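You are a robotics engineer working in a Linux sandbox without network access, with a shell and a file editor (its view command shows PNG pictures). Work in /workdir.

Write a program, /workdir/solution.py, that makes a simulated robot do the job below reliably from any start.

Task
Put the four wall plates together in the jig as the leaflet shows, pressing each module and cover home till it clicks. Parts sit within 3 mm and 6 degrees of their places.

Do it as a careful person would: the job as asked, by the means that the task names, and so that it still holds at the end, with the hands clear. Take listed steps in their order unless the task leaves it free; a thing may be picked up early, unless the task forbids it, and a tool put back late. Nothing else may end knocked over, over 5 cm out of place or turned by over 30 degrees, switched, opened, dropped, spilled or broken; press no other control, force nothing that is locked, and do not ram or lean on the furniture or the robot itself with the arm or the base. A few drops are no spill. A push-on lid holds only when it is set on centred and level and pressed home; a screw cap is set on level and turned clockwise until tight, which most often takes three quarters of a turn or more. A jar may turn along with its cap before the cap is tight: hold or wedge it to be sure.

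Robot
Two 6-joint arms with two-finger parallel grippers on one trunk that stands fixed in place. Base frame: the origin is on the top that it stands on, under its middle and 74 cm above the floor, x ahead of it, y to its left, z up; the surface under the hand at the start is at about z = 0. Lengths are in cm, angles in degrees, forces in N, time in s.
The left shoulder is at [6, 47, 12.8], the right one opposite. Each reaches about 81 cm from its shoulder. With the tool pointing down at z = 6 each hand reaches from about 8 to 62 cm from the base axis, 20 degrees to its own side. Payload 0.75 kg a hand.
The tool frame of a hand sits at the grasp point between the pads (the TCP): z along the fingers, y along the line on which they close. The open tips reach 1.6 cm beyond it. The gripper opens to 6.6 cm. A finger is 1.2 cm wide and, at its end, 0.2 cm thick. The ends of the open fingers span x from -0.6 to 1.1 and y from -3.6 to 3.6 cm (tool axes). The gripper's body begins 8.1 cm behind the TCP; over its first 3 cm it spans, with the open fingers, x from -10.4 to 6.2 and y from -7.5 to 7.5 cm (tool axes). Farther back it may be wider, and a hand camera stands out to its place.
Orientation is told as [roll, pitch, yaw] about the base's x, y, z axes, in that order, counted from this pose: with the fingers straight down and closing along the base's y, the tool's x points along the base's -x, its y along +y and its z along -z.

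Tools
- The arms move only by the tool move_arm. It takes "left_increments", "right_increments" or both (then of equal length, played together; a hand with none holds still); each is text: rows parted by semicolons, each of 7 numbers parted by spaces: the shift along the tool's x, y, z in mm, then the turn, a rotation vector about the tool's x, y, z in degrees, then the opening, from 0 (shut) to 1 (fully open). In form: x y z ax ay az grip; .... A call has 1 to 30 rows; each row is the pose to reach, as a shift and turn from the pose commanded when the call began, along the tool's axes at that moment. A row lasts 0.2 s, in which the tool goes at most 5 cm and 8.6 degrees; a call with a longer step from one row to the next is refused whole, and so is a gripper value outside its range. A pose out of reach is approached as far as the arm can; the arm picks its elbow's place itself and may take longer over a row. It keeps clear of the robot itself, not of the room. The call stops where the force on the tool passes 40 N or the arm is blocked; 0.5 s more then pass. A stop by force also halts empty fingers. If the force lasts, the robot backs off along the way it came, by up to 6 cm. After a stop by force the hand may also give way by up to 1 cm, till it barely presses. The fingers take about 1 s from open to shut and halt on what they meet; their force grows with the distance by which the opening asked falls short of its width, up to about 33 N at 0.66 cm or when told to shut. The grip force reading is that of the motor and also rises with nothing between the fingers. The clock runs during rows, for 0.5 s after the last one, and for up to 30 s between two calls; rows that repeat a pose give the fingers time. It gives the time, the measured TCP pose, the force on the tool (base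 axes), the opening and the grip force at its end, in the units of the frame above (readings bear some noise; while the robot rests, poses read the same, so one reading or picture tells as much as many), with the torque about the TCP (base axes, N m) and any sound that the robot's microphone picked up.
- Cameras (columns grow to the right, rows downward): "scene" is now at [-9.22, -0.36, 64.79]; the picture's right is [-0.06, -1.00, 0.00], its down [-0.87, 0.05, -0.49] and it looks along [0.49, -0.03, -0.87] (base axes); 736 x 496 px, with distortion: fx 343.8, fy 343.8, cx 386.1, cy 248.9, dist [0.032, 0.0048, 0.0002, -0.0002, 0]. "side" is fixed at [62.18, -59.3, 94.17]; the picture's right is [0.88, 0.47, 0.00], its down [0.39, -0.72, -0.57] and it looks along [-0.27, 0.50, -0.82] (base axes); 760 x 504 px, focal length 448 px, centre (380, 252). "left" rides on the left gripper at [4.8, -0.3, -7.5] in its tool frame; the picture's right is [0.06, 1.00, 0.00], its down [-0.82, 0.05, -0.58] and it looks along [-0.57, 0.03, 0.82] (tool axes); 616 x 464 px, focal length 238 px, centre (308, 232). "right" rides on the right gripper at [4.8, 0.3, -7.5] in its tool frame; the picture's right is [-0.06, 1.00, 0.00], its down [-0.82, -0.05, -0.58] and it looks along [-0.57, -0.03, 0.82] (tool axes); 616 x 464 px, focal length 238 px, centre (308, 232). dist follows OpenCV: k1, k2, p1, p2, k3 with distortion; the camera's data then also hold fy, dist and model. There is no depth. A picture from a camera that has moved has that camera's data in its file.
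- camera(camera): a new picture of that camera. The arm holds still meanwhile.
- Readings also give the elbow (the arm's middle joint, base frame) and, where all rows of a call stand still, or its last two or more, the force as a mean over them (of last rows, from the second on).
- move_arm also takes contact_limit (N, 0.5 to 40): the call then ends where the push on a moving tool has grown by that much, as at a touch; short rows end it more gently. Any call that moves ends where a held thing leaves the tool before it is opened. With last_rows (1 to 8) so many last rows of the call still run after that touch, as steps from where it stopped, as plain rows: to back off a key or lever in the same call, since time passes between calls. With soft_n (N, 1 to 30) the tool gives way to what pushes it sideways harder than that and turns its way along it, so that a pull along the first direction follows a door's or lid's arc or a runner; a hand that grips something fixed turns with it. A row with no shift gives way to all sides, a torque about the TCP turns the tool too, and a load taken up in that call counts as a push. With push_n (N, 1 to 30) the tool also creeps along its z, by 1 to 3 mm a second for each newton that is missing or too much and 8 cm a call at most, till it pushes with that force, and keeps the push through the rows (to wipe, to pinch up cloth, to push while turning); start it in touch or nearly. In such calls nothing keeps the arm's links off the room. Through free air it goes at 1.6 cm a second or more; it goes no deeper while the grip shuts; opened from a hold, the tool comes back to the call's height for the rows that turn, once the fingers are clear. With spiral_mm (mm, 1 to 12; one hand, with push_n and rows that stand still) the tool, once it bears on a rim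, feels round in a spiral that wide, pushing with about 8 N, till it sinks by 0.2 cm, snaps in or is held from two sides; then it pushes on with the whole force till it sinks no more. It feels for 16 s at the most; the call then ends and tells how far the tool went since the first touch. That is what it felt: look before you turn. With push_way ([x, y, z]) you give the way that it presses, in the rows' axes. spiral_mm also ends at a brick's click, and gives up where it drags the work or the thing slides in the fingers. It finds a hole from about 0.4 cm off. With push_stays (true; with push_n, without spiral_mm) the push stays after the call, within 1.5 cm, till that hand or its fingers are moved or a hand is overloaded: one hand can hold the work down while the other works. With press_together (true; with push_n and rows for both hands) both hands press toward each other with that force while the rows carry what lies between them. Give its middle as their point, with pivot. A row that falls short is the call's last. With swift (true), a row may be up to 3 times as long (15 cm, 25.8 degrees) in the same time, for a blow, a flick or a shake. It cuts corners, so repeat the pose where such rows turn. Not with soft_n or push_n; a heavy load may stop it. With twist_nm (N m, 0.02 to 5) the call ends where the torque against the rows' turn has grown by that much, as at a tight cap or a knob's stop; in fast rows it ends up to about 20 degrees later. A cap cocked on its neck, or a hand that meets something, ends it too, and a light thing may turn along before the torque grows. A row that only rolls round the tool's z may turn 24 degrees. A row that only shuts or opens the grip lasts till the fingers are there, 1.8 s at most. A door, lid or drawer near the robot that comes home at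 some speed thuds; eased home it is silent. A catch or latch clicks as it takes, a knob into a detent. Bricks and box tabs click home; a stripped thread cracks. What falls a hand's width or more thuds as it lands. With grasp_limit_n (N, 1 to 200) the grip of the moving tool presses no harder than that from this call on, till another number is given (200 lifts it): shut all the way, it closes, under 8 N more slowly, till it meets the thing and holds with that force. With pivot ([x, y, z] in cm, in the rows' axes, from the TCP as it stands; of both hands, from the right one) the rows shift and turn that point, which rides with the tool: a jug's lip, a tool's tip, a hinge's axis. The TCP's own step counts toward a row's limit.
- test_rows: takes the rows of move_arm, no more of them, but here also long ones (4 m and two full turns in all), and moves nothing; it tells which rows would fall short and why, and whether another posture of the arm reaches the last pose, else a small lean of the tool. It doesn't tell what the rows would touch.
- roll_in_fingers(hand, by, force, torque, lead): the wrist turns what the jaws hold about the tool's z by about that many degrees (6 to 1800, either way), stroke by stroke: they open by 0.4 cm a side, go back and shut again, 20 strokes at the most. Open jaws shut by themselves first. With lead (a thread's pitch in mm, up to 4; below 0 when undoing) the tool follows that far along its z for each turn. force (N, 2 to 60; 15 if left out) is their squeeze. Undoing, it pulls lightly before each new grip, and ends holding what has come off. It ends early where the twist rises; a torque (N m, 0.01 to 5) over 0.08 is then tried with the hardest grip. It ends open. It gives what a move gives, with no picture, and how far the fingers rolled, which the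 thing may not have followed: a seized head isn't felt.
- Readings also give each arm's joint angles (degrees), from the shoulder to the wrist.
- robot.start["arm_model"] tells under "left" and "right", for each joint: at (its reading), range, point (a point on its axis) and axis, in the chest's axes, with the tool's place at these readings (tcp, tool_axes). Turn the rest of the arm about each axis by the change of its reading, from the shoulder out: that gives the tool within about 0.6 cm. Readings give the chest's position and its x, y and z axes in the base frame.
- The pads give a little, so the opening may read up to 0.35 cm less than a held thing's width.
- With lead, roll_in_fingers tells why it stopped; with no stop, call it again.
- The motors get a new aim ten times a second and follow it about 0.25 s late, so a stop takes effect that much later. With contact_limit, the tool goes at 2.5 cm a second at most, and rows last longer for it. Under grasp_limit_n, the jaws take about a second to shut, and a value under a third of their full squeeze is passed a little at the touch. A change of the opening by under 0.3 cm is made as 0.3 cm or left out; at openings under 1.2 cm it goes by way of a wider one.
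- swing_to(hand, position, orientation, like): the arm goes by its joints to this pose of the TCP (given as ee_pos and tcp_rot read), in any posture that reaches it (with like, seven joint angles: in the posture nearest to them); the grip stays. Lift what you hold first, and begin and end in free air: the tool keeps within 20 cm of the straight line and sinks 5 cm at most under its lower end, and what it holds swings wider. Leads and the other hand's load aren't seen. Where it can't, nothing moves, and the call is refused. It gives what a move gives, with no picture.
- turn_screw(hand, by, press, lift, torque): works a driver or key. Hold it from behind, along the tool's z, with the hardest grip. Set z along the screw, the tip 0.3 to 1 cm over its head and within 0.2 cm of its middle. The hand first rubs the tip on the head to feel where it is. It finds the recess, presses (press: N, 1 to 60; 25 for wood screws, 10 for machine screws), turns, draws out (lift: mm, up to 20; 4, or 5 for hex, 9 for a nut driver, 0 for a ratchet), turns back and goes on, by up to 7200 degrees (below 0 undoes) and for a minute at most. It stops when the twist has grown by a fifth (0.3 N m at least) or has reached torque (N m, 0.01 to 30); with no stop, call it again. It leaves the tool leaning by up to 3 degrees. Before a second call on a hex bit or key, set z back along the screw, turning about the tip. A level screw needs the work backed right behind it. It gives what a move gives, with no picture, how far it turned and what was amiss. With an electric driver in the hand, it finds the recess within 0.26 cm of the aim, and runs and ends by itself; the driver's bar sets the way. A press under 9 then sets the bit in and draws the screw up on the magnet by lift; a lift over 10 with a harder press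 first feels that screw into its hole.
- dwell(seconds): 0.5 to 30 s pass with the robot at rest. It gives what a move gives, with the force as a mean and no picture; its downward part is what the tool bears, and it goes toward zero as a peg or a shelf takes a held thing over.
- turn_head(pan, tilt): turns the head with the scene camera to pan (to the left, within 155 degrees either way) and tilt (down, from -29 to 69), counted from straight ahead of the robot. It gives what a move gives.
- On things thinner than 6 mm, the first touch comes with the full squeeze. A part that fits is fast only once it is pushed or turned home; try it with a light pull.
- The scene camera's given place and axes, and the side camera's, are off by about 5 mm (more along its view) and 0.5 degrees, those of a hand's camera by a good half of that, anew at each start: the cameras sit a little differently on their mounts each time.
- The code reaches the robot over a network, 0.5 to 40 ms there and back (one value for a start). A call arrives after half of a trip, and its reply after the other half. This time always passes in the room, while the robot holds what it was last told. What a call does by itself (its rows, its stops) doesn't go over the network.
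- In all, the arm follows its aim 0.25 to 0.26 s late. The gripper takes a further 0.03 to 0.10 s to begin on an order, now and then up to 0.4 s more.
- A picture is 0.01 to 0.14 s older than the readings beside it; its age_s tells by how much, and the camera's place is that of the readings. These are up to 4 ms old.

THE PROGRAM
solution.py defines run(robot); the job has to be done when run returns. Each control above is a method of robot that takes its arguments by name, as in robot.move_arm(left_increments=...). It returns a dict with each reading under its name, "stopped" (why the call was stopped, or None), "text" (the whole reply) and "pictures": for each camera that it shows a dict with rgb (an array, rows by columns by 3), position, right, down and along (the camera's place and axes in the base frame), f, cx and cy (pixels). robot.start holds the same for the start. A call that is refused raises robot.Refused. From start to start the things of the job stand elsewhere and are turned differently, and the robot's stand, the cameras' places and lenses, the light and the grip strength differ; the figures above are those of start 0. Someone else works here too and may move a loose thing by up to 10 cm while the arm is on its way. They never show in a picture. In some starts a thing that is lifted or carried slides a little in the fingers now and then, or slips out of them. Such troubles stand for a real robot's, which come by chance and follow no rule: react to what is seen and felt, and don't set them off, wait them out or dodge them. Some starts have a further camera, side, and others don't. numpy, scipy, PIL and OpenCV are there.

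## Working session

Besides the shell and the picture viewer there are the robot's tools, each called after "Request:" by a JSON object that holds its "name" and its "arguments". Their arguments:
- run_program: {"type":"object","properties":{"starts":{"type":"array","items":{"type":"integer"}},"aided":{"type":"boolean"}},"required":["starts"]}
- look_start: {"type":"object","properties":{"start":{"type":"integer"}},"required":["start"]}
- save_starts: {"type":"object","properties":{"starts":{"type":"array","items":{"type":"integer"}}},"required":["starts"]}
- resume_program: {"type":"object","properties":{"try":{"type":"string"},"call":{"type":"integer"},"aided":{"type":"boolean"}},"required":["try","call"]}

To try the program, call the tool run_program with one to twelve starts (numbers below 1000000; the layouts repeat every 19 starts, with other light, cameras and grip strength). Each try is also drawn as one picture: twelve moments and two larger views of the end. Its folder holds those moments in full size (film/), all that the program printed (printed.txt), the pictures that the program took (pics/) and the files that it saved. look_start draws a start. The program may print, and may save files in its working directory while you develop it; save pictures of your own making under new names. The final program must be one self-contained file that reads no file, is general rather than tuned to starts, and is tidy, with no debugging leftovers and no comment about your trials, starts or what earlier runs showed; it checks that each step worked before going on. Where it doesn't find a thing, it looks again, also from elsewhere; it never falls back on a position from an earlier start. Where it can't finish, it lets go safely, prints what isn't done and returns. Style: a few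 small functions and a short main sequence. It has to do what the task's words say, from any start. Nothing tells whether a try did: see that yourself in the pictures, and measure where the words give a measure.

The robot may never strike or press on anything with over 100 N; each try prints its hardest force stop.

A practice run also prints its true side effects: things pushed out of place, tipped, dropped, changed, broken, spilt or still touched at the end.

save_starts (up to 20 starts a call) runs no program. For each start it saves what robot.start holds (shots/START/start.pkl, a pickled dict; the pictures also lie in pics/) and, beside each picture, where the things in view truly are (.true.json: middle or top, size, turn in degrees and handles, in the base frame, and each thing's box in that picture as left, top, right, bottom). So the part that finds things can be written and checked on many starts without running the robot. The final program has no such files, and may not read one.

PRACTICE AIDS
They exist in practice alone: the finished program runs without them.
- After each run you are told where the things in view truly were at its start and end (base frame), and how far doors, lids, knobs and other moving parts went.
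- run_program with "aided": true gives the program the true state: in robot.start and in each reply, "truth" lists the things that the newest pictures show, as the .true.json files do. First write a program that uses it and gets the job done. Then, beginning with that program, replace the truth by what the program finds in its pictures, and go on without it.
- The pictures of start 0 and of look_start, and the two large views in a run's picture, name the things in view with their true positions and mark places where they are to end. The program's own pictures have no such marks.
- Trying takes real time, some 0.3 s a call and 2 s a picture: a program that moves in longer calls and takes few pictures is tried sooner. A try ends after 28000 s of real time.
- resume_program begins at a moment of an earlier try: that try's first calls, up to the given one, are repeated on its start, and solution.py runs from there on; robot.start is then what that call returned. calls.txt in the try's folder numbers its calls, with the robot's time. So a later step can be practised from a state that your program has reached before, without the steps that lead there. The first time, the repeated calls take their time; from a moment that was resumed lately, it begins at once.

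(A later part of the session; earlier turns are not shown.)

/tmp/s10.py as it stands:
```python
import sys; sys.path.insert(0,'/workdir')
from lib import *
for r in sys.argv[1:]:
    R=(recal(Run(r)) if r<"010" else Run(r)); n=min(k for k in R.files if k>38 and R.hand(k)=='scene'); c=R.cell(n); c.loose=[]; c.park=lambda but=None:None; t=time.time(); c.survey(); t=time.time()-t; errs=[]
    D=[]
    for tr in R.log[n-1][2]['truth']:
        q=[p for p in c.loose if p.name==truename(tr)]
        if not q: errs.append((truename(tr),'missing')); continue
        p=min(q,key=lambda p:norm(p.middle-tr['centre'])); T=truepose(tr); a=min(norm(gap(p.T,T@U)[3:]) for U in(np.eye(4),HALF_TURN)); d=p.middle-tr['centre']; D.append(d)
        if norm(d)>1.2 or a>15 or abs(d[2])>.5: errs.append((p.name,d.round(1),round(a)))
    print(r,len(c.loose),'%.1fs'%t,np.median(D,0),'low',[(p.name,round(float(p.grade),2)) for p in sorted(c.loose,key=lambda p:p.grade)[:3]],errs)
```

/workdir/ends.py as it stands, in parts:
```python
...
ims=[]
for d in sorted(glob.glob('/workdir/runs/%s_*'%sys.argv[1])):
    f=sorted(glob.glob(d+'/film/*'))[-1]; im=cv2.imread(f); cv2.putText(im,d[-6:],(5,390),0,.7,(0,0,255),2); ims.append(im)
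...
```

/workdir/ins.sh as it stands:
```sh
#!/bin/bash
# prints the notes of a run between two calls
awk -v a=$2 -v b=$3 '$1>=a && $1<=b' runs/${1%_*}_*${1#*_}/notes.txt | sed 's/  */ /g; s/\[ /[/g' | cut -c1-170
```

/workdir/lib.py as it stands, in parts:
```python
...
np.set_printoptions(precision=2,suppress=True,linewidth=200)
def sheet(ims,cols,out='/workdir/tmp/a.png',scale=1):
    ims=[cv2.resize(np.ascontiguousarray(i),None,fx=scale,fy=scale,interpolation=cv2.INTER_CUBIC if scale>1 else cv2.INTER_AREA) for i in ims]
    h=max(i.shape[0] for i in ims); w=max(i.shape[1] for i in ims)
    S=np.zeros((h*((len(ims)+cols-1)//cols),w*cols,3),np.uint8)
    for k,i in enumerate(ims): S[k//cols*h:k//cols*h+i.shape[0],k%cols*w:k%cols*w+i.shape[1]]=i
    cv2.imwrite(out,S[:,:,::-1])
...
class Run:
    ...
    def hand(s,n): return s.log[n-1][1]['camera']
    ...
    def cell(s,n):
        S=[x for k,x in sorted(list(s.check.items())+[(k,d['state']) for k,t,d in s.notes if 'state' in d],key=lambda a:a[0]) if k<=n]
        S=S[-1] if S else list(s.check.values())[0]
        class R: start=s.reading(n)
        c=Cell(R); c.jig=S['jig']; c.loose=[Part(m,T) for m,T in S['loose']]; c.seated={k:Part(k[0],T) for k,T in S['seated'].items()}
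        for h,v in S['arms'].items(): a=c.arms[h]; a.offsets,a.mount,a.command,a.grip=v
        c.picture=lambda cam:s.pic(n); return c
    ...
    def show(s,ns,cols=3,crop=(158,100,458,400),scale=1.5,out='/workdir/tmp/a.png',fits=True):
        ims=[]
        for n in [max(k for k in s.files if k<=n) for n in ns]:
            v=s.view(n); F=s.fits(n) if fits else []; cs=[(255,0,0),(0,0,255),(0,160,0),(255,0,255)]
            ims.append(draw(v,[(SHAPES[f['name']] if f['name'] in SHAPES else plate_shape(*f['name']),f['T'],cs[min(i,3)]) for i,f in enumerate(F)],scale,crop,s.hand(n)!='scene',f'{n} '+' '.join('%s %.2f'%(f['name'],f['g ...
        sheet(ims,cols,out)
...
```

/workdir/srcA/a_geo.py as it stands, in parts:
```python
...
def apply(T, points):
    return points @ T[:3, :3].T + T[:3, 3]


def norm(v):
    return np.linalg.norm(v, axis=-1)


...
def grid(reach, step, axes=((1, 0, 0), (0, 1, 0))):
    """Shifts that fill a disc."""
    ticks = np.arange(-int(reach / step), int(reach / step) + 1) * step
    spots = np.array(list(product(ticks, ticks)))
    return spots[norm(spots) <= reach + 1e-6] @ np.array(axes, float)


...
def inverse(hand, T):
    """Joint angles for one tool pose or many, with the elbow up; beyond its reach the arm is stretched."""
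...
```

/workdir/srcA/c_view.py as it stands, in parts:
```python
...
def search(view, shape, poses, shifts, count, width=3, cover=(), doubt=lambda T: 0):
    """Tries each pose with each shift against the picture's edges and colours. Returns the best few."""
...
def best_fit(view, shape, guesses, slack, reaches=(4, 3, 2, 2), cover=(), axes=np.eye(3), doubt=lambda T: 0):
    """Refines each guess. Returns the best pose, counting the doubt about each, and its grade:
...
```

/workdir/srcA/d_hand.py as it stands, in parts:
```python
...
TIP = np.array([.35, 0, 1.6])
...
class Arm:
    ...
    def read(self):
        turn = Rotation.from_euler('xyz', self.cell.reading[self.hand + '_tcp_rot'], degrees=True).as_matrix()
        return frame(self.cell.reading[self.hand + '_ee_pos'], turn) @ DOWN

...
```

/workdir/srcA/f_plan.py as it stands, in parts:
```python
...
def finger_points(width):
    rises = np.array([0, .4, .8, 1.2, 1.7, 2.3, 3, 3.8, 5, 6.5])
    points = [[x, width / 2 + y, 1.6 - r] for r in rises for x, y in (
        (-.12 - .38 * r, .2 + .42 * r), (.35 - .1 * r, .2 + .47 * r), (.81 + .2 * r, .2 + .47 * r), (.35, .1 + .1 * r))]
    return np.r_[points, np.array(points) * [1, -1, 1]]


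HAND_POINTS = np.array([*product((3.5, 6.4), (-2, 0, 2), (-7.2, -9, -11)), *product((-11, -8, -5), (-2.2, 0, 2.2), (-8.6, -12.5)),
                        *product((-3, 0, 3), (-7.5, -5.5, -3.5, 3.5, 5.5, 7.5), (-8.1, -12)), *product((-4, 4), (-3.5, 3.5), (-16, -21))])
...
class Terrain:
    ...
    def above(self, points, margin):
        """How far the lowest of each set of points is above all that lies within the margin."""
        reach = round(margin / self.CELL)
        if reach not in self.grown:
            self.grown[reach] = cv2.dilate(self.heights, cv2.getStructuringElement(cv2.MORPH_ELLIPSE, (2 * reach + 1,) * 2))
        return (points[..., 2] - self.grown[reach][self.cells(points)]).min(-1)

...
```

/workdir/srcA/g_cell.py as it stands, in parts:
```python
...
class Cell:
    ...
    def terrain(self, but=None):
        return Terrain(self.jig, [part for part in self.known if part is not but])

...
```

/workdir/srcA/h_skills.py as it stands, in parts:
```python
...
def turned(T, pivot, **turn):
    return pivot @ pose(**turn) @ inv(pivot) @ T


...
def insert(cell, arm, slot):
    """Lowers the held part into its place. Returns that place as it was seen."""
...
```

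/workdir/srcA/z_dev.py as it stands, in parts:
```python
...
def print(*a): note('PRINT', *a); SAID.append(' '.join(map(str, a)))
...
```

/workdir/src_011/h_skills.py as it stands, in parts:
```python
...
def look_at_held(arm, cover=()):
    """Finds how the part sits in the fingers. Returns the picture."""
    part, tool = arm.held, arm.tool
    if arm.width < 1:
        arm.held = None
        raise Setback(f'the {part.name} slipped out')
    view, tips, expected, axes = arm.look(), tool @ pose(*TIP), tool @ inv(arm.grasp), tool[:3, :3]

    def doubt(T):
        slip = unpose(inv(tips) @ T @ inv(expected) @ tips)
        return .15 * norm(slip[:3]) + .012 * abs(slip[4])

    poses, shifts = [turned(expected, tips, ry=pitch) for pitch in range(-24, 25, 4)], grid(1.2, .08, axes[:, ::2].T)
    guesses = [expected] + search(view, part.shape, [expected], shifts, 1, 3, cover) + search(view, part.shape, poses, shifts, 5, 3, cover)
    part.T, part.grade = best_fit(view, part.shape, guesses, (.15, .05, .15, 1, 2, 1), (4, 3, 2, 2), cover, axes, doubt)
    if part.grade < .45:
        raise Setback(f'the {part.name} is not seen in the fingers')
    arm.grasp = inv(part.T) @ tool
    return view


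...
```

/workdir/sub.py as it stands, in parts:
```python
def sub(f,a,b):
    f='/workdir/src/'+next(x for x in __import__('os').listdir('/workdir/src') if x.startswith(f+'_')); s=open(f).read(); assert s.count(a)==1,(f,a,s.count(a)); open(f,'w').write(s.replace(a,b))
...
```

```bash
cd /workdir && cat lib.py sub.py ends.py && cat > /tmp/leaf.py <<'E'
import sys; sys.path.insert(0,'/workdir')
from lib import *
import glob,os
runs=sorted(os.path.basename(d).replace('start','') for d in glob.glob('/workdir/runs/01[01]_*'))
seen={}
for r in runs: seen.setdefault(int(r.split('_')[1])%19,r)
tiles=[]
for k in sorted(seen):
    R=Run(seen[k]); n=min(k for k in R.files if R.hand(k)=='scene')
    im=cv2.imread(R.files[n]) if isinstance(R.files[n],str) else None
    t=im[0:190,330:650].copy(); cv2.putText(t,str(k),(5,185),0,.6,(0,0,255),2); tiles.append(t)
while len(tiles)%5: tiles.append(tiles[0]*0)
cv2.imwrite('/workdir/tmp/a.png',np.vstack([np.hstack(tiles[i:i+5]) for i in range(0,len(tiles),5)]))
print(seen)
E
python3 /tmp/leaf.py
```

```text
import glob,os,sys,pickle,time,json
for f in sorted(glob.glob('/workdir/src/[a-y]_*.py')): exec(compile(open(f).read(),f,'exec'))
np.set_printoptions(precision=2,suppress=True,linewidth=200)
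def sheet(ims,cols,out='/workdir/tmp/a.png',scale=1):
    ims=[cv2.resize(np.ascontiguousarray(i),None,fx=scale,fy=scale,interpolation=cv2.INTER_CUBIC if scale>1 else cv2.INTER_AREA) for i in ims]
    h=max(i.shape[0] for i in ims); w=max(i.shape[1] for i in ims)
    S=np.zeros((h*((len(ims)+cols-1)//cols),w*cols,3),np.uint8)
    for k,i in enumerate(ims): S[k//cols*h:k//cols*h+i.shape[0],k%cols*w:k%cols*w+i.shape[1]]=i
    cv2.imwrite(out,S[:,:,::-1])
def load(d):
    S,log=pickle.load(open(d+'/log.pkl','rb')); last=dict(S); out=[]
    files=sorted(f for f in glob.glob(d+'/pics/*.png') if not os.path.basename(f).startswith('000')); k=0
    for n,kw,r in log:
        if n=='camera':
            P=r['pictures'][kw['camera']]; P['rgb']=cv2.imread(files[k])[:,:,::-1].copy(); k+=1
            out.append(dict(cam=kw['camera'],pic=P,read=dict(last),truth=r.get('truth'),about=r.get('about')))
        else: last.update(r)
    return S,log,out
def camT(P):
    u,_,v=np.linalg.svd(np.array([P['right'],P['down'],P['along']]).T); return frame(P['position'],u@v)
def draw(v,things,scale=2,crop=None,flip=False,text=None):
    im=cv2.resize((255*(v.rgb/255.)**.8).astype(np.uint8),None,fx=scale,fy=scale,interpolation=cv2.INTER_CUBIC)
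    for t in things:
        sh,T=t[:2]; col=t[2] if len(t)>2 else (255,0,0)
        for u in v.edges_of(sh,T)[1]:
            if abs(u).max()<3000: cv2.circle(im,tuple(np.round(((u+.5)*scale-.5)*4).astype(int)),3,col,-1,cv2.LINE_AA,2)
    if crop is not None:
        c=np.maximum(np.array(crop)*scale,0).astype(int); im=im[c[1]:c[3],c[0]:c[2]]
    im=np.ascontiguousarray(im[::-1,::-1] if flip else im)
    if text: cv2.putText(im,text,(3,14),0,.45,(0,0,255),1,cv2.LINE_AA)
    return im
def truename(t):
    w=t['name'].split(); return w[1] if w[1] in('switch','bell','dimmer','socket') else w[0]
def truepose(t):
    n=truename(t); sh=SHAPES[n]; c=t['centre']
    if sh.kind=='module': R=pose(rz=t['yaw']-90)@pose(ry=85 if t['tilt']>45 else 0)
    else: R=pose(rz=t['yaw']+90)
    return pose(*c)@R@pose(*-sh.middle)
def rd(h,r): return frame(r[h+'_ee_pos'],Rotation.from_euler('xyz',r[h+'_tcp_rot'],degrees=True).as_matrix())@DOWN
def q6(h,q7):
    q=np.delete(np.array(q7,float),2); return q*[-1,1,1,-1,1,-1] if h=='left' else q
class Run:
    def __init__(s,d):
        s.d=d if '/' in d else glob.glob(f'/workdir/runs/{d.split("_")[0]}_*{d.split("_")[1]}')[0]
        s.start,s.log=pickle.load(open(s.d+'/log.pkl','rb')); s.notes,s.check=pickle.load(open(s.d+'/notes.pkl','rb'))
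        files=sorted((f for f in glob.glob(s.d+'/pics/*.png') if not os.path.basename(f).startswith('000')),key=lambda f:int(os.path.basename(f).split('_')[0]))
        ns=[i+1 for i,(n,k,r) in enumerate(s.log) if n=='camera']; s.files=dict(zip(ns,files[len(files)-len(ns):]))
    def pic(s,n):
        _,kw,r=s.log[n-1]; P=dict(r['pictures'][kw['camera']]); P['rgb']=cv2.imread(s.files[n])[:,:,::-1].copy(); return P
    def hand(s,n): return s.log[n-1][1]['camera']
    def reading(s,n):
        R=dict(s.start)
        for _,_,r in s.log[:n]: R.update(r)
        return R
    def fits(s,n): return [d for k,t,d in s.notes if t=='fit' and d['n']==n]
    def cell(s,n):
        S=[x for k,x in sorted(list(s.check.items())+[(k,d['state']) for k,t,d in s.notes if 'state' in d],key=lambda a:a[0]) if k<=n]
        S=S[-1] if S else list(s.check.values())[0]
        class R: start=s.reading(n)
        c=Cell(R); c.jig=S['jig']; c.loose=[Part(m,T) for m,T in S['loose']]; c.seated={k:Part(k[0],T) for k,T in S['seated'].items()}
        for h,v in S['arms'].items(): a=c.arms[h]; a.offsets,a.mount,a.command,a.grip=v
        c.picture=lambda cam:s.pic(n); return c
    def view(s,n):
        c=s.cell(n); return c.overview() if s.hand(n)=='scene' else c.arms[s.hand(n)].look()
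    def show(s,ns,cols=3,crop=(158,100,458,400),scale=1.5,out='/workdir/tmp/a.png',fits=True):
        ims=[]
        for n in [max(k for k in s.files if k<=n) for n in ns]:
            v=s.view(n); F=s.fits(n) if fits else []; cs=[(255,0,0),(0,0,255),(0,160,0),(255,0,255)]
            ims.append(draw(v,[(SHAPES[f['name']] if f['name'] in SHAPES else plate_shape(*f['name']),f['T'],cs[min(i,3)]) for i,f in enumerate(F)],scale,crop,s.hand(n)!='scene',f'{n} '+' '.join('%s %.2f'%(f['name'],f['grade']) for f in F[:3])))
        sheet(ims,cols,out)
class Replay:
    Refused=KeyError
    def __init__(s,R): s.R=R; s.k=0; s.start=R.start
    def __getattr__(s,name):
        def call(**kw):
            n,k,r=s.R.log[s.k]; s.k+=1; assert n==name,(n,name)
            if n=='camera': r=dict(r,pictures={k['camera']:s.R.pic(s.k)})
            return r
        return call
def recal(R,fresh=False):
    """Redoes the calibration with the present code, and puts it into the run's states."""
    f=R.d+'/recal.pkl'
    if fresh or not os.path.exists(f):
        c=Cell(Replay(R)); c.prepare(); pickle.dump((c.jig,{h:(a.offsets,a.mount) for h,a in c.arms.items()}),open(f,'wb'))
    jig,A=pickle.load(open(f,'rb'))
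    for S in list(R.check.values())+[d['state'] for k,t,d in R.notes if 'state' in d]:
        S['jig']=jig; S['arms']={h:(*A[h],*v[2:]) for h,v in S['arms'].items()}
        S['seated']={k:goal_of(jig,*k) for k in S['seated']}
    return R
def sub(f,a,b):
    f='/workdir/src/'+next(x for x in __import__('os').listdir('/workdir/src') if x.startswith(f+'_')); s=open(f).read(); assert s.count(a)==1,(f,a,s.count(a)); open(f,'w').write(s.replace(a,b))
def between(f,a,b,new):
    f='/workdir/src/'+next(x for x in __import__('os').listdir('/workdir/src') if x.startswith(f+'_')); s=open(f).read(); i=s.index(a); j=s.index(b,i+1) if b else len(s); open(f,'w').write(s[:i]+new+s[j:])
import sys,glob,cv2,numpy as np
ims=[]
for d in sorted(glob.glob('/workdir/runs/%s_*'%sys.argv[1])):
    f=sorted(glob.glob(d+'/film/*'))[-1]; im=cv2.imread(f); cv2.putText(im,d[-6:],(5,390),0,.7,(0,0,255),2); ims.append(im)
while len(ims)%3: ims.append(0*ims[0])
cv2.imwrite('/workdir/tmp/e.png',np.vstack([np.hstack(ims[i:i+3]) for i in range(0,len(ims),3)]))
{1: '010_1901', 6: '010_1906', 7: '010_1907', 9: '010_1909', 11: '010_1911', 12: '010_1912', 13: '010_1913', 14: '010_1914', 15: '010_1915', 16: '010_1916', 17: '010_1917', 18: '010_1918', 0: '011_2109', 2: '011_2111', 3: '011_2112', 4: '011_2113', 5: '011_2114', 8: '011_2117', 10: '011_2119'}
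```

View /workdir/tmp/a.png

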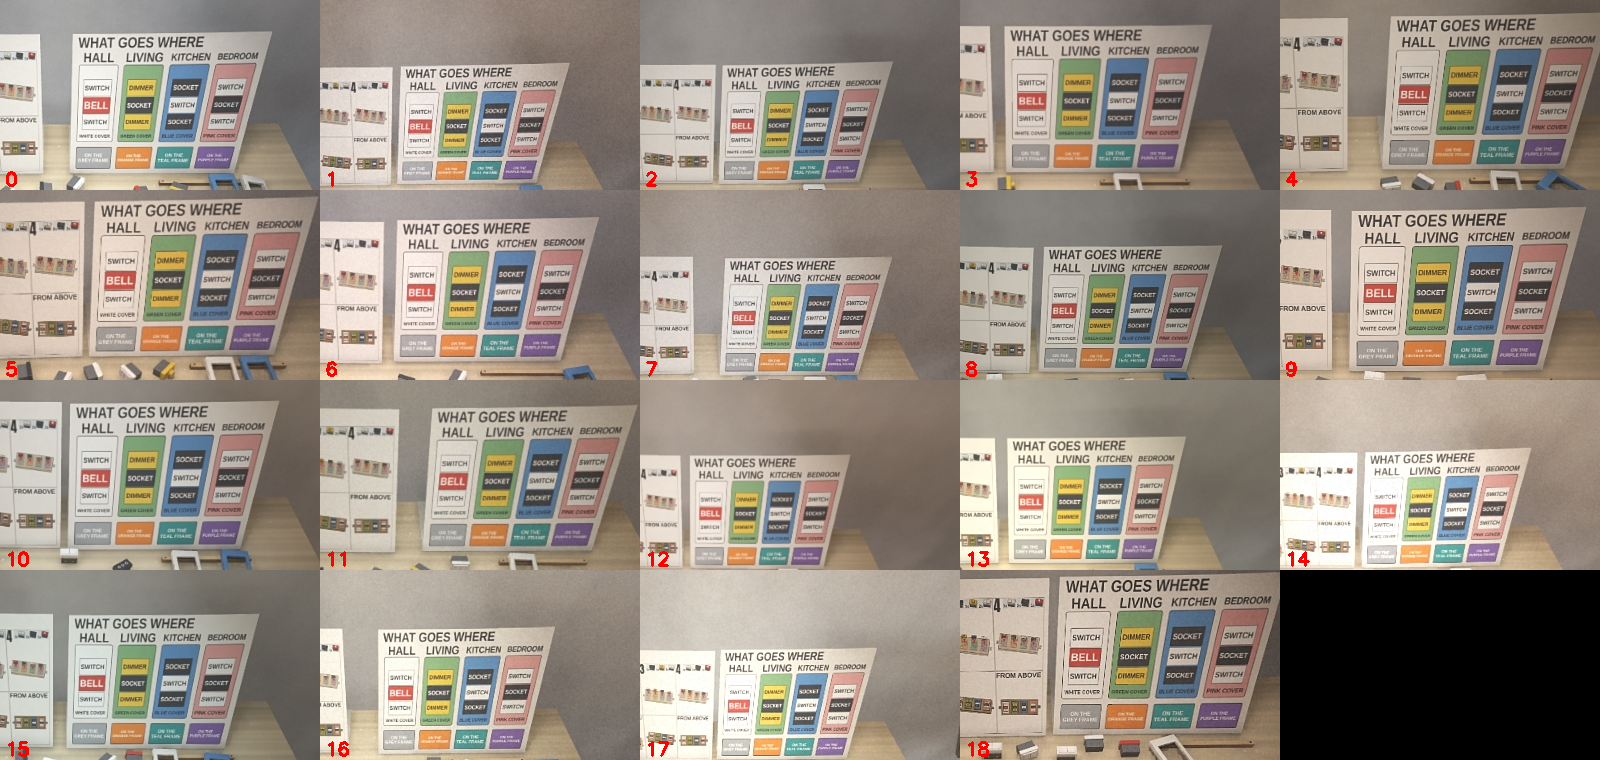

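```bash
cd /workdir && diff src/h_skills.py srcA/h_skills.py; python3 - <<'E'
from sub import *
sub('h',"""    poses, shifts = [turned(expected, tips, ry=pitch) for pitch in range(-24, 25, 4)], grid(1.2, .08, axes[:, ::2].T)
    guesses = [expected] + search(view, part.shape, [expected], shifts, 1, 3, cover) + search(view, part.shape, poses, shifts, 5, 3, cover)
    part.T, part.grade = best_fit(view, part.shape, guesses, (.15, .05, .15, 1, 2, 1), (4, 3, 2, 2), cover, axes, doubt)
""","""    step, reaches = (4, (4, 3, 2, 2)) if part.shape.kind == 'module' else (2, (7, 5, 4, 3, 2, 2))
    poses, shifts = [turned(expected, tips, ry=pitch) for pitch in range(-24, 25, step)], grid(1.2, .08, axes[:, ::2].T)
    guesses = [expected] + search(view, part.shape, [expected], shifts, 1, 3, cover) + search(view, part.shape, poses, shifts, 6, 3, cover)
    part.T, part.grade = best_fit(view, part.shape, guesses, (.15, .05, .15, 1, 2, 1), reaches, cover, axes, doubt)
""")
E
(time python3 /tmp/s10.py $(ls runs | grep '^01[01]' | sed 's/start//')) 2>&1 | tail -32
```

```text
140,142c140,142
<     poses, shifts = [turned(expected, tips, ry=pitch) for pitch in range(-24, 25, 4)], grid(1.2, .08, axes[:, ::2].T)
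<     guesses = [expected] + search(view, part.shape, [expected], shifts, 1, 3, cover) + search(view, part.shape, poses, shifts, 5, 3, cover)
<     part.T, part.grade = best_fit(view, part.shape, guesses, (.15, .05, .15, 1, 2, 1), (4, 3, 2, 2), cover, axes, doubt)
---
>     poses, shifts = [turned(expected, tips, ry=pitch) for pitch in range(-24, 25, 2)], grid(1.2, .08, axes[:, ::2].T)
>     guesses = [expected] + search(view, part.shape, [expected], shifts, 1, 3, cover) + search(view, part.shape, poses, shifts, 7, 3, cover)
>     part.T, part.grade = best_fit(view, part.shape, guesses, (.15, .05, .15, 1, 2, 1), (7, 5, 4, 3, 2, 2), cover, axes, doubt)
010_1901 20 6.7s [ 0.25  0.29 -0.05] low [('bell', 1.32), ('dimmer', 1.33), ('switch', 1.5)] []
010_1906 20 7.2s [ 0.07  0.09 -0.05] low [('white', 1.37), ('switch', 1.5), ('dimmer', 1.52)] [('green', array([ 0.2, -0.2, -0.5]), 1)]
010_1907 20 7.1s [ 0.46  0.34 -0.05] low [('dimmer', 1.1), ('bell', 1.14), ('switch', 1.44)] []
010_1909 20 6.5s [ 0.72  0.11 -0.01] low [('bell', 1.54), ('dimmer', 1.57), ('orange', 1.62)] []
010_1911 20 7.2s [-0.19  0.18 -0.05] low [('dimmer', 1.35), ('dimmer', 1.45), ('switch', 1.54)] []
010_1912 20 7.0s [ 0.07 -0.02 -0.05] low [('dimmer', 1.26), ('dimmer', 1.36), ('socket', 1.43)] []
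010_1913 20 6.9s [-0.04  0.39 -0.03] low [('socket', 1.33), ('dimmer', 1.39), ('bell', 1.42)] []
010_1914 20 6.7s [-0.17 -0.32 -0.05] low [('dimmer', 1.33), ('bell', 1.43), ('dimmer', 1.46)] [('blue', array([ 0.1, -0.6, -0.5]), 2)]
010_1915 20 6.7s [-0.3  -0.19 -0.05] low [('dimmer', 1.44), ('dimmer', 1.45), ('switch', 1.57)] []
010_1916 20 6.0s [ 0.18 -0.6  -0.05] low [('dimmer', 1.3), ('dimmer', 1.3), ('bell', 1.45)] [('blue', array([ 0.8, -1. ,  0.1]), 2)]
010_1917 20 6.5s [ 1.18  0.5  -0.05] low [('bell', 1.24), ('dimmer', 1.43), ('dimmer', 1.43)] [('bell', array([ 1.3,  0.6, -0. ]), 3), ('switch', array([ 1.2,  0.5, -0. ]), 3), ('white', array([ 1.8,  0.5, -0.4]), 2), ('dimmer', array([ 1.4,  0.5, -0. ]), 6), ('socket', array([ 1.2,  0.6, -0.1]), 3), ('dimmer', array([ 1.5,  0.4, -0. ]), 2), ('green', array([ 1.6,  0.5, -0.2]), 4), ('switch', array([ 1.3,  0.3, -0. ]), 1), ('blue', array([1.3, 1. , 0.2]), 3)]
010_1918 20 7.0s [ 0.18 -0.67 -0.02] low [('dimmer', 1.42), ('pink', 1.42), ('bell', 1.6)] [('green', array([ 0.1, -0.7, -0.5]), 1)]
011_2109 20 7.2s [ 0.3  -0.26 -0.05] low [('bell', 1.39), ('dimmer', 1.48), ('dimmer', 1.5)] []
011_2110 20 7.0s [ 0.23  0.22 -0.05] low [('bell', 1.31), ('dimmer', 1.39), ('switch', 1.43)] []
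011_2111 20 7.2s [-0.11  0.01 -0.05] low [('socket', 1.35), ('switch', 1.44), ('socket', 1.44)] [('blue', array([ 0.3, -0.3, -0.5]), 1)]
011_2112 20 6.6s [-0.11  0.26 -0.05] low [('dimmer', 1.51), ('bell', 1.51), ('dimmer', 1.52)] []
011_2113 20 6.9s [-0.33 -0.   -0.05] low [('dimmer', 1.43), ('socket', 1.55), ('bell', 1.57)] []
011_2114 20 6.6s [-0.75 -0.39 -0.05] low [('bell', 1.44), ('dimmer', 1.47), ('dimmer', 1.61)] []
011_2116 20 7.1s [ 0.46  0.19 -0.05] low [('bell', 1.11), ('dimmer', 1.15), ('switch', 1.46)] []
011_2117 20 6.6s [-0.17  0.05 -0.03] low [('dimmer', 1.4), ('socket', 1.43), ('dimmer', 1.48)] []
011_2119 20 6.9s [-0.58 -0.1  -0.05] low [('socket', 1.36), ('dimmer', 1.58), ('socket', 1.65)] []
011_2121 20 7.2s [-0.23 -0.18 -0.05] low [('dimmer', 1.41), ('dimmer', 1.44), ('socket', 1.5)] []
011_2123 20 7.2s [-0.16 -0.24 -0.05] low [('dimmer', 1.51), ('dimmer', 1.54), ('bell', 1.56)] []
011_2125 20 6.1s [ 0.11 -0.8  -0.05] low [('dimmer', 1.23), ('dimmer', 1.38), ('switch', 1.54)] []

real	2m49.426s
user	3m2.863s
sys	0m0.834s
```

```bash
cd /workdir && (time python3 /tmp/l1.py x 011_2109 011_2110 011_2111 011_2112 011_2113 011_2114 010_1907 > /tmp/l1a.txt 2>&1 &) ; (time python3 /tmp/l1.py x 011_2116 011_2117 011_2119 011_2121 011_2123 011_2125 010_1917) 2>&1 | tail -30; sleep 20; cat /tmp/l1a.txt
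```

```text
011_2117 863 blue 1.71 [] dz 0.26 tilt 1 0
011_2119 61 the orange is not where it was [np.float64(-0.5333165541516387)] ['-0.05(1s)', '0.04(10s)']
011_2119 739 white 1.29 ['1.28(3s)', '1.28(39s)'] dz -0.09 tilt 1 0
011_2125 42 the grey is not where it was [np.float64(-0.7379800830799752)] ['-0.32(1s)', '-0.01(8s)']
010_1917 881 blue 1.80 [] dz -0.36 tilt 0 0
frame [1.73 1.76 1.88] -0.06613924056071566 0.050208430496349855
module [1.44 1.7  1.78] -0.08162628584633026 0.061978792900231595
cover [1.29 1.68 1.78] -0.07525111880451485 0.12463066048973391

real	2m41.771s
user	2m41.102s
sys	0m1.209s
011_2110 84 orange 1.32 ['1.75(3s)'] dz -0.05 tilt 10 10
011_2110 981 blue 1.78 [] dz 0.29 tilt 1 0
011_2111 619 dimmer 1.39 ['1.46(2s)', '1.51(24s)'] dz -0.09 tilt 85 85
011_2113 94 the teal is not where it was [np.float64(0.5154237361151952)] ['0.82(1s)', '0.82(9s)']
frame [1.32 1.77 1.86] -0.06934146761672952 0.05328614224386506
module [1.39 1.64 1.75] -0.0969138170418651 0.05222341358601282
cover [1.45 1.68 1.78] -0.02162639531811385 0.11221051285431217
real	2m25.272s
user	2m29.309s
sys	0m1.720s
```

```bash
cd /workdir && grep -H "PRINT Trying\|STOPPED\|REFUSED\|ERROR" runs/011_*/notes.txt | sed 's/runs.011_start//; s/.notes.txt//' | cut -c1-160
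```

```text
2110:76 STOPPED move_arm stopped in row 11 (left hand): the held thing left the tool; the commanded pose is now the measured one
2110:76 PRINT Trying again: the arm was stopped on its way.
2110:106 PRINT Trying again: the teal is not where it was.
2110:115 PRINT Trying again: the teal is not where it was.
2110:560 PRINT Trying again: the fingers did not get round the socket.
2110:584 PRINT Trying again: the fingers did not get round the socket.
2110:607 PRINT Trying again: the fingers did not get round the socket.
2113:94 PRINT Trying again: the teal is not where it was.
2119:61 PRINT Trying again: the orange is not where it was.
2119:745 PRINT Trying again: the white is not seen in the fingers.
2121:52 STOPPED move_arm stopped in row 10 (left hand): the held thing left the tool; the commanded pose is now the measured one
2121:52 PRINT Trying again: the arm was stopped on its way.
2125:42 PRINT Trying again: the grey is not where it was.
```

```bash
cd /workdir && ./ins.sh 011_2110 540 640 | cut -c1-200; ls runs/011_start2110/film | head -20
```

```text
540 held switch top 6.83 grade 1.07 w 4.08 grasp [0.08 -0. 0.22 -0.06 -1.11 -0.31]
540 seat ('switch', 2, 1) [-0.05 -0.13 -0.02 -0. 0.04 -0.05]
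541 slide right to [30.18 -10.61 5.58] miss [0.13 0.04 0.03] F [-5.5, -7.9, -0.4]
542 slide right to [30.18 -10.61 5.58] miss [-0.09 -0.07 -0.05] F [-1.8, -2.3, -0.9]
543 slide right to [30.18 -10.61 5.58] miss [0.09 0.15 0.14] F [3.2, 5.0, -1.1]
544 slide right to [30.18 -10.61 3.18] miss [-0.08 -0.14 -0.58] F [-3.0, -3.8, 11.5]
545 held switch top 5.13 grade 1.16 w 4.08 grasp [0.09 -0. 0.23 -0.21 -2.42 -0.26]
545 done insert 
546 width 5.4 -> 5.36
547 slide right to [30.23 -10.61 6.48] miss [0.12 -0.1 -0.03] F [-1.1, 1.1, -4.6]
548 width 2.6 -> 2.56
549 slide right to [30.23 -10.61 5.48] miss [0.05 -0.02 0.11] F [0.4, 1.7, 3.0]
550 TEXT heard: snap
550 push 8 miss [-0.01 0.02 -0.16] F [0.4, 0.1, 10.4]
550 done press 
551 slide right to [30.23 -10.61 7.36] miss [0.03 0.01 0.04] F [0.5, 0.8, -4.6]
551 ===== ('socket', 3, 1)
552 travel right to [25.65 -48. 30.4 ] miss [0.14 -0.02 0.14]
553 survey 9 loose 11 seated t 835.2
554 plan socket [38.81 -47.2 1.04] right cost 8.8 w 4.18 open 5.4 tilt 20 [43. -26.23 0. -0. -0. -90. ] ()
555 travel right to [39.8 -47.53 4.76] miss [-0.15 -0.17 -0.05]
556 done look_closely 
557 plan socket [38.89 -47.02 1.07] right cost 7.8 w 4.18 open 5.4 tilt 20 [43. -26.23 0. -0. -0. -90. ] ()
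557 done approach 
558 slide right to [39.88 -47.34 3.09] miss [0.18 0.06 0.07] F [1.2, -0.7, 3.4]
559 slide right to [39.88 -47.34 3.09] miss [-0. -0.04 0.02] F [-8.4, 0.6, 1.2]
560 slide right to [39.88 -47.34 0.86] miss [0.69 -0.05 -0.99] F [-9.9, -0.2, 24.0]
560 SETBACK in take the fingers did not get round the socket
560 PRINT Trying again: the fingers did not get round the socket.
560 done free_hand 
561 width 6.3 -> 6.2
562 slide right to [39.05 -47.7 5.81] miss [0.18 -0.03 -0.07] F [0.7, -0.5, -4.8]
562 done free_hand 
563 travel right to [25.65 -48. 30.4 ] miss [0.01 0. 0.05]
564 survey 9 loose 11 seated t 857.8
565 plan socket [38.89 -47.02 1.07] right cost 1.9 w 4.18 open 5.4 tilt 20 [42.24 -17.41 0.91 44.17 76.51 -48.21] ()
567 travel right to [39.88 -47.34 4.79] miss [0.19 0.02 0.15]
568 hunt 1 [36.97 -46.65 1.22 12.63 91.61 -12.37] grade 1.80
568 hunt 17 [37. -46.56 1.42 19.29 90.23 -5.47] grade 1.81
568 done look_closely 
569 plan socket [38.51 -47.08 1.11] right cost 12.0 w 4.18 open 5.4 tilt 30 [43. -21.23 0. -0. -0. -90. ] ()
571 travel right to [39.51 -47.37 4.87] miss [0.01 -0.07 -0.03]
572 hunt 1 [37.02 -46.5 1.32 12.45 91.18 -12.19] grade 1.74
572 hunt 17 [37.05 -46.42 1.47 19.12 90.14 -5.8 ] grade 1.74
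572 done look_closely 
573 plan socket [38.66 -46.96 1.16] right cost 1.4 w 4.18 open 4.8 tilt 20 [42.24 -17.41 0.91 44.17 76.51 -48.21] ()
575 travel right to [39.66 -47.24 4.93] miss [0.15 0.1 0.04]
576 hunt 1 [37.01 -46.66 1.18 11.95 90.73 -12.86] grade 1.84
576 hunt 17 [37.04 -46.57 1.37 18.97 89.41 -5.63] grade 1.84
576 done look_closely 
577 plan socket [38.54 -47.08 1.16] right cost 2.3 w 4.18 open 5.4 tilt 20 [43. -26.23 0. -0. -0. -90. ] ()
579 travel right to [39.54 -47.37 4.95] miss [0.05 -0.1 0.08]
579 done approach 
580 slide right to [39.54 -47.37 3.25] miss [0.15 -0.08 0.19] F [1.4, 1.6, 4.1]
581 slide right to [39.54 -47.37 3.25] miss [0.03 -0.07 0.06] F [-7.2, 1.4, 1.2]
582 slide right to [39.54 -47.37 0.99] miss [0.48 -0.18 -0.61] F [-3.8, -0.2, 16.2]
583 slide right to [39.54 -47.37 0.99] miss [0.5 -0.17 -0.59] F [-16.4, 1.1, 14.7]
584 slide right to [39.54 -47.37 0.99] miss [0.51 -0.17 -0.59] F [-19.5, 0.2, 16.1]
584 SETBACK in take the fingers did not get round the socket
584 PRINT Trying again: the fingers did not get round the socket.
584 done free_hand 
585 width 6.4 -> 6.28
586 slide right to [38.89 -47.61 5.61] miss [-0.07 0.02 -0.07] F [-0.1, -0.2, -4.9]
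586 done free_hand 
587 travel right to [25.65 -48. 30.4 ] miss [0.1 -0.07 -0.08]
588 survey 9 loose 11 seated t 988.9
589 plan socket [38.54 -47.08 1.16] right cost 7.1 w 4.18 open 4.8 tilt 40 [42.24 -17.41 0.91 44.17 76.51 -48.21] ()
591 travel right to [39.54 -47.37 4.95] miss [0.28 -0.08 0.13]
592 hunt 1 [37. -46.84 1. 9.05 83.55 -9.67] grade 1.57
592 hunt 17 [37. -46.84 1. 9.05 83.55 -9.67] grade 1.57
592 done look_closely 
593 plan socket [38.5 -47.17 1.16] right cost 2.4 w 4.18 open 5.4 tilt 20 [42.24 -17.41 0.91 44.17 76.51 -48.21] ()
596 travel right to [39.51 -47.39 4.92] miss [-0.08 -0.13 0.09]
597 hunt 1 [36.91 -46.65 1.27 12.65 91.4 -6.61] grade 1.81
597 hunt 17 [36.93 -46.6 1.4 16.6 90.69 -2.62] grade 1.84
597 done look_closely 
598 plan socket [38.42 -46.92 1.34] right cost 0.4 w 4.18 open 5.4 tilt 22 [42.24 -17.41 0.91 44.17 76.51 -48.21] ()
600 travel right to [39.45 -47.1 5.21] miss [0.03 0.01 0.11]
601 hunt 1 [37.1 -46.73 1.08 9.17 84.12 -11.01] grade 1.70
601 hunt 17 [37.1 -46.72 1.07 8.9 84.11 -11.8 ] grade 1.72
601 done look_closely 
602 plan socket [38.58 -47.07 1.22] right cost 6.3 w 4.18 open 5.4 tilt 20 [43. -26.23 0. -0. -0. -90. ] ()
603 travel right to [39.6 -47.31 4.98] miss [-0.02 0.04 0.06]
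603 done approach 
604 slide right to [39.6 -47.31 3.28] miss [0.13 -0.04 0.07] F [0.7, 0.0, 2.1]
605 slide right to [39.6 -47.31 1.02] miss [0.48 -0.03 -0.56] F [-4.5, -0.6, 18.1]
606 slide right to [39.6 -47.31 1.02] miss [0.5 -0.04 -0.53] F [-16.3, -0.9, 15.4]
607 slide right to [39.6 -47.31 1.02] miss [0.52 -0.03 -0.53] F [-14.8, -0.3, 15.5]
607 SETBACK in take the fingers did not get round the socket
607 PRINT Trying again: the fingers did not get round the socket.
607 done free_hand 
608 width 6.3 -> 6.24
609 slide right to [38.98 -47.71 5.59] miss [-0.04 0.01 -0.03] F [0.2, -0.6, -4.8]
609 done free_hand 
610 travel right to [25.65 -48. 30.4 ] miss [-0.02 -0.04 -0.03]
611 survey 9 loose 11 seated t 1117.4
612 plan socket [38.58 -47.07 1.22] right cost 3.4 w 4.18 open 5.4 tilt 20 [42.24 -17.41 0.91 44.17 76.51 -48.21] ()
614 travel right to [39.6 -47.31 4.98] miss [0.17 0.09 0.19]
615 hunt 1 [36.91 -46.74 1.25 10.14 90.93 -9.06] grade 1.78
615 hunt 17 [36.93 -46.65 1.45 16.83 89.86 -2.09] grade 1.82
615 done look_closely 
616 plan socket [38.46 -47.07 1.22] right cost 2.4 w 4.18 open 5.4 tilt 20 [42.24 -17.41 0.91 44.17 76.51 -48.21] ()
616 done approach 
617 slide right to [39.47 -47.29 3.28] miss [0.15 -0.11 0.2 ] F [-0.4, 2.5, 3.2]
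618 slide right to [39.47 -47.29 3.28] miss [-0.01 0.01 -0.08] F [0.8, 0.5, -4.0]
619 slide right to [39.47 -47.29 1.04] miss [0.14 -0.06 0.1 ] F [0.8, 2.5, 3.3]
620 width 0.0 -> 4.08
621 slide right to [39.29 -47.26 4.39] miss [0.03 -0.08 0.05] F [0.7, -1.0, -6.1]
622 held socket top 5.89 grade 1.65 w 4.08 grasp [1.45 -0.01 2.18 140.79 -0.48 -111.88]
622 done take 
624 travel right to [43.44 -19.52 3.23] miss [0.13 0.12 0.2 ]
625 held socket top 4.27 grade 1.78 w 4.08 grasp [1.59 -0.01 2.26 148.64 -0.41 -101.2 ]
626 travel right to [43.49 -19.6 3.51] miss [-0.01 0.08 0.1 ]
627 slide right to [43.49 -19.6 1.01] miss [0.02 0.09 0.01] F [-0.5, 0.0, 5.6]
628 width 5.4 -> 5.36
629 slide right to [43.51 -19.66 4.37] miss [-0.02 -0.12 0.03] F [2.0, 2.2, -4.8]
629 done set_down 
630 plan socket [43. -18.73 1.04] right cost 0.6 w 4.18 open 5.4 tilt 30 [43. -21.23 0. -0. -0. -90. ] ()
632 travel right to [43.52 -19.63 4.76] miss [0.16 -0.11 0.07]
633 done look_closely 
634 plan socket [43.11 -18.84 1.01] right cost -0.4 w 4.18 open 5.4 tilt 30 [43. -23.73 0. -0. -0. -90. ] ()
634 done approach 
635 slide right to [43.64 -19.74 3.02] miss [0.11 -0.09 0.11] F [1.4, 1.4, 2.9]
636 slide right to [43.64 -19.74 3.02] miss [0.11 -0.11 0.06] F [8.8, 4.2, -4.1]
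637 slide right to [43.64 -19.74 3.02] miss [0.04 -0.11 0. ] F [4.6, 3.5, -3.4]
638 slide right to [43.64 -19.74 0.79] miss [0.11 -0.05 0.17] F [0.2, 0.4, 4.2]
639 width 0.0 -> 4.08
640 slide right to [43.55 -19.67 4.12] miss [-0. -0.05 0.12] F [-0.2, 1.0, -6.1]
00_0s.png
01_65s.png
02_172s.png
03_333s.png
04_503s.png
05_640s.png
06_858s.png
07_1176s.png
08_1313s.png
09_1466s.png
10_1656s.png
11_1781s.png
```

```bash
cd /workdir && cat > /tmp/b1.py <<'E'
import sys; sys.path.insert(0,'/workdir')
from lib import *
R=Run('011_2110')
for n in (560,584,607,619):
    d=[d for k,t,d in R.notes if k==n and 'tool' in d][0]; T=d['tool']; c=R.cell(n)
    print(n,'tool x',T[:3,0],'y',T[:3,1],'z',T[:3,2],'tip',apply(T,TIP),'q',inverse('right',T))
    part=min([p for p in c.loose if p.name=='socket'],key=lambda p:norm(p.middle-apply(T,TIP)))
    ter=c.terrain(but=part)
    P=apply(T,finger_points(5.4)); 
    for m in (0,.4,.8):
        h=ter.above(P[:,None],m); print('  fingers',m,h.min().round(2),P[h.argmin()])
    P=apply(T,HAND_POINTS); h=ter.above(P[:,None],1); print('  body',h.min().round(2),P[h.argmin()],HAND_POINTS[h.argmin()])
    print([ (p.name,p.middle) for p in c.loose if norm(p.middle-part.middle)<15])
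print([(t['name'],t['centre']) for t in R.log[555][2]['truth']])
R.show([556,576,615],cols=3,crop=(0,0,616,464),scale=1)
E
python3 /tmp/b1.py
```

```text
560 tool x [-0.89  0.27  0.36] y [0.29 0.96 0.01] z [-0.34  0.11 -0.93] tip [ 39.19 -47.3    1.85] q [ -3.84  20.64 103.66   5.08  76.12  10.8 ]
  fingers 0 0.37 [ 41.41 -44.42   2.66]
  fingers 0.4 0.05 [ 41.09 -44.49   2.34]
  fingers 0.8 -0.51 [ 40.45 -44.65   1.7 ]
  body 6.09 [ 50.77 -48.54   8.41] [-8.   2.2 -8.6]
[('white', array([ 42.03, -36.99,   1.9 ])), ('blue', array([ 46.84, -45.48,   1.7 ])), ('pink', array([ 27.6 , -44.64,   1.4 ])), ('socket', array([ 38.81, -47.2 ,   1.04]))]
584 tool x [-0.9   0.24  0.36] y [0.26 0.96 0.01] z [-0.35  0.11 -0.93] tip [ 39.03 -47.2    1.58] q [ -3.59  20.93 103.91   4.96  75.93   9.53]
  fingers 0 0.06 [ 41.58 -44.16   2.8 ]
  fingers 0.4 -0.33 [ 41.18 -44.27   2.4 ]
  fingers 0.8 -0.66 [ 40.86 -44.35   2.08]
  body 5.36 [ 50.66 -48.18   8.08] [-8.   2.2 -8.6]
[('white', array([ 42.21, -36.92,   2.29])), ('blue', array([ 46.87, -45.29,   2.13])), ('pink', array([ 27.6 , -44.64,   1.4 ])), ('socket', array([ 38.89, -47.02,   1.07]))]
607 tool x [-0.91  0.2   0.36] y [ 0.21  0.98 -0.01] z [-0.35  0.07 -0.93] tip [ 39.08 -47.28   1.56] q [ -2.57  21.2  103.47   3.14  76.28   8.29]
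  fingers 0 -0.31 [ 41.06 -44.22   2.32]
  fingers 0.4 -0.95 [ 40.43 -44.43   1.68]
  fingers 0.8 -1.27 [ 40.11 -44.54   1.37]
  body 5.34 [ 50.76 -47.49   8.04] [-8.   2.2 -8.6]
[('white', array([ 42.07, -36.9 ,   2.05])), ('blue', array([ 46.25, -45.4 ,   2.04])), ('pink', array([ 27.39, -44.33,   1.97])), ('socket', array([ 38.54, -47.08,   1.16]))]
619 tool x [ 0.92 -0.2   0.34] y [-0.21 -0.98 -0.  ] z [ 0.33 -0.07 -0.94] tip [ 39.33 -47.23   0.93] q [   3.13   -1.27  137.98  -12.64   24.54 -153.82]
  fingers 0 0.77 [ 38.28 -49.96   0.77]
  fingers 0.4 0.77 [ 38.28 -49.96   0.77]
  fingers 0.8 -1.53 [ 40.38 -44.49   1.09]
  body 4.09 [ 25.04 -46.34   6.65] [-11.    2.2  -8.6]
[('white', array([ 42.21, -36.89,   2.04])), ('blue', array([ 46.31, -45.23,   2.04])), ('pink', array([ 27.39, -44.3 ,   1.97])), ('socket', array([ 38.58, -47.07,   1.22]))]
[('grey module frame', [30.0, 6.2, 2.2]), ('orange module frame', [30.0, -2.3, 2.2]), ('teal module frame', [30.0, -10.8, 2.2]), ('purple module frame', [30.0, -19.3, 2.2]), ('white switch module', [44.7, 8.7, 1.1]), ('red bell module', [30.0, 6.2, 2.8]), ('white switch module', [17.1, 8.2, 1.1]), ('white cover plate', [41.8, -37.2, 1.8]), ('yellow dimmer module', [32.3, -2.4, 3.1]), ('black socket module', [32.3, -10.9, 2.7]), ('yellow dimmer module', [25.5, -28.4, 1.1]), ('green cover plate', [13.9, -26.3, 0.6]), ('black socket module', [30.0, -2.4, 2.6]), ('white switch module', [32.3, 6.2, 2.8]), ('black socket module', [49.7, 41.3, 1.1]), ('blue cover plate', [46.5, -45.7, 1.8])]
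```

View /workdir/tmp/a.png

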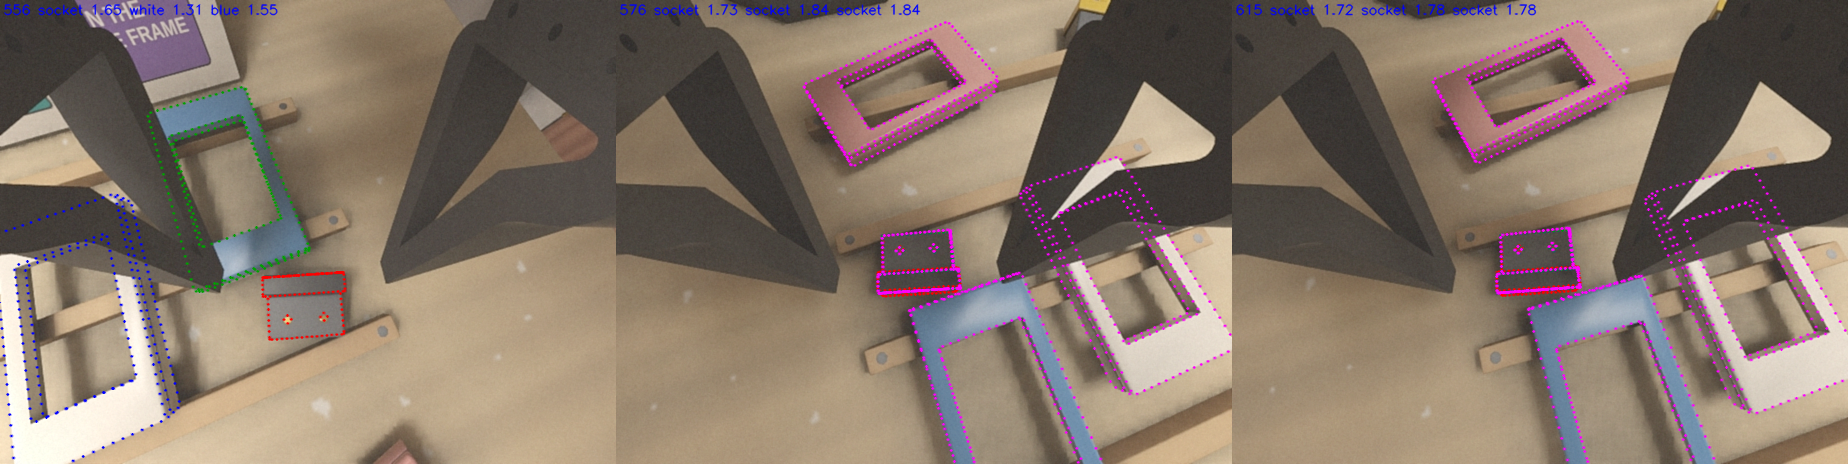

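```bash
cd /workdir && python3 - <<'E'
import glob,re,collections
C=collections.Counter(); P=collections.Counter()
for f in glob.glob('runs/01[01]_*/notes.txt'):
    L=open(f).read().split('\n'); kind=None
    for i,l in enumerate(L):
        if '=====' in l: kind=l.split("'")[1]
        if 'heard: ' in l:
            C[(l.split('heard: ')[1][:20], re.sub(r'^\d+\s+','',L[i+1])[:8], 'cover' if kind in('white','green','blue','pink') else 'frame' if kind in ('grey','orange','teal','purple') else 'module')]+=1
for k,v in sorted(C.items()): print(k,v)
E
grep -h " plan " runs/01[01]_*/notes.txt | awk '{for(i=1;i<=NF;i++) if($i=="cost") print int($(i+1))}' | sort -n | uniq -c | tr '\n' ';'; echo; grep -h " plan " runs/01[01]_*/notes.txt | awk '{for(i=1;i<=NF;i++) if($i=="w") print $(i+1)}' | sort | uniq -c
```

```text
('snap', 'push 22 ', 'cover') 7
('snap', 'push 22 ', 'module') 213
('snap', 'push 29 ', 'cover') 81
('snap', 'push 35 ', 'cover') 4
('snap', 'push 8 m', 'module') 69
     62 -10;      4 -9;      3 -8;      1 -7;      4 -6;    154 -3;     16 -2;    409 -1;   1208 0;    123 1;     39 2;     18 3;      5 4;      1 5;      1 6;      3 7;      1 8;      1 10;      1 12;
      4 2
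     16 3.0599999999999996
      7 3.38
     10 4.0
   1404 4.18
    325 5.2
    288 6
```

```bash
cd /workdir && grep -B4 -A1 "push 35" runs/01[01]_*/notes.txt | cut -c6-130; echo; grep -h "push 29" runs/01[01]_*/notes.txt | sed 's/.*F \[//; s/\]//' | awk -F, '{print $3}' | sort -n | tr '\n' ' '
```

```text
010_start1909/notes.txt-829   push 8 miss [ 0.1   0.16 -0.05] F [0.1, 2.1, 10.6]
010_start1909/notes.txt-830   push 22 miss [ 0.08  0.14 -0.04] F [-1.3, -5.5, 17.2]
010_start1909/notes.txt-831   push 29 miss [ 0.09  0.12 -0.02] F [-2.3, -4.3, 21.6]
010_start1909/notes.txt-832 TEXT heard: snap
010_start1909/notes.txt:832   push 35 miss [0.09 0.16 0.05] F [-0.4, -1.8, 29.2]
010_start1909/notes.txt-832 done press 

010_start1915/notes.txt-951   push 8 miss [-0.01  0.08 -0.22] F [3.0, 7.4, 13.4]
010_start1915/notes.txt-952   push 22 miss [-0.    0.09 -0.2 ] F [-3.9, -8.5, 16.8]
010_start1915/notes.txt-953   push 29 miss [ 0.01  0.08 -0.22] F [5.2, 9.5, 16.6]
010_start1915/notes.txt-954 TEXT heard: snap
010_start1915/notes.txt:954   push 35 miss [ 0.02  0.11 -0.1 ] F [-0.2, -0.1, 29.4]
010_start1915/notes.txt-954 done press 

011_start2113/notes.txt-845   push 8 miss [ 0.07 -0.17 -0.16] F [-0.2, 1.2, 10.4]
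011_start2113/notes.txt-846   push 22 miss [ 0.08 -0.15 -0.16] F [-4.5, 8.1, 17.0]
011_start2113/notes.txt-847   push 29 miss [ 0.08 -0.12 -0.14] F [-1.0, 3.2, 23.3]
011_start2113/notes.txt-848 TEXT heard: snap
011_start2113/notes.txt:848   push 35 miss [ 0.14 -0.14 -0.04] F [3.3, -2.8, 34.0]
011_start2113/notes.txt-848 done press 

011_start2117/notes.txt-884   push 8 miss [ 0.18  0.11 -0.06] F [-2.7, -2.3, 11.1]
011_start2117/notes.txt-885   push 22 miss [ 0.15  0.09 -0.04] F [-5.9, -7.1, 17.3]
011_start2117/notes.txt-886   push 29 miss [ 0.16  0.08 -0.03] F [3.8, 5.8, 21.3]
011_start2117/notes.txt-887 TEXT heard: snap
011_start2117/notes.txt:887   push 35 miss [0.18 0.12 0.05] F [-2.8, -3.8, 27.6]
011_start2117/notes.txt-887 done press 

 16.6  21.0  21.3  21.4  21.6  21.6  21.6  21.7  21.7  21.8  21.9  21.9  22.1  22.2  22.2  22.5  22.5  22.5  22.5  22.7  22.8  22.8  22.8  22.9  22.9  22.9  23.0  23.0  23.1  23.2  23.2  23.2  23.3  23.3  23.3  23.3  23.4  23.4  23.6  23.6  23.6  23.8  23.9  23.9  24.1  24.2  24.3  24.3  24.3  24.4  24.5  24.5  24.6  24.8  24.8  24.8  24.8  24.8  25.0  25.2  25.3  25.4  25.6  25.6  25.6  25.6  25.7  25.8  25.9  25.9  25.9  26.0  26.2  26.3  26.3  26.4  26.9  26.9  26.9  27.2  27.5  27.7  28.3  29.6  29.7 
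```

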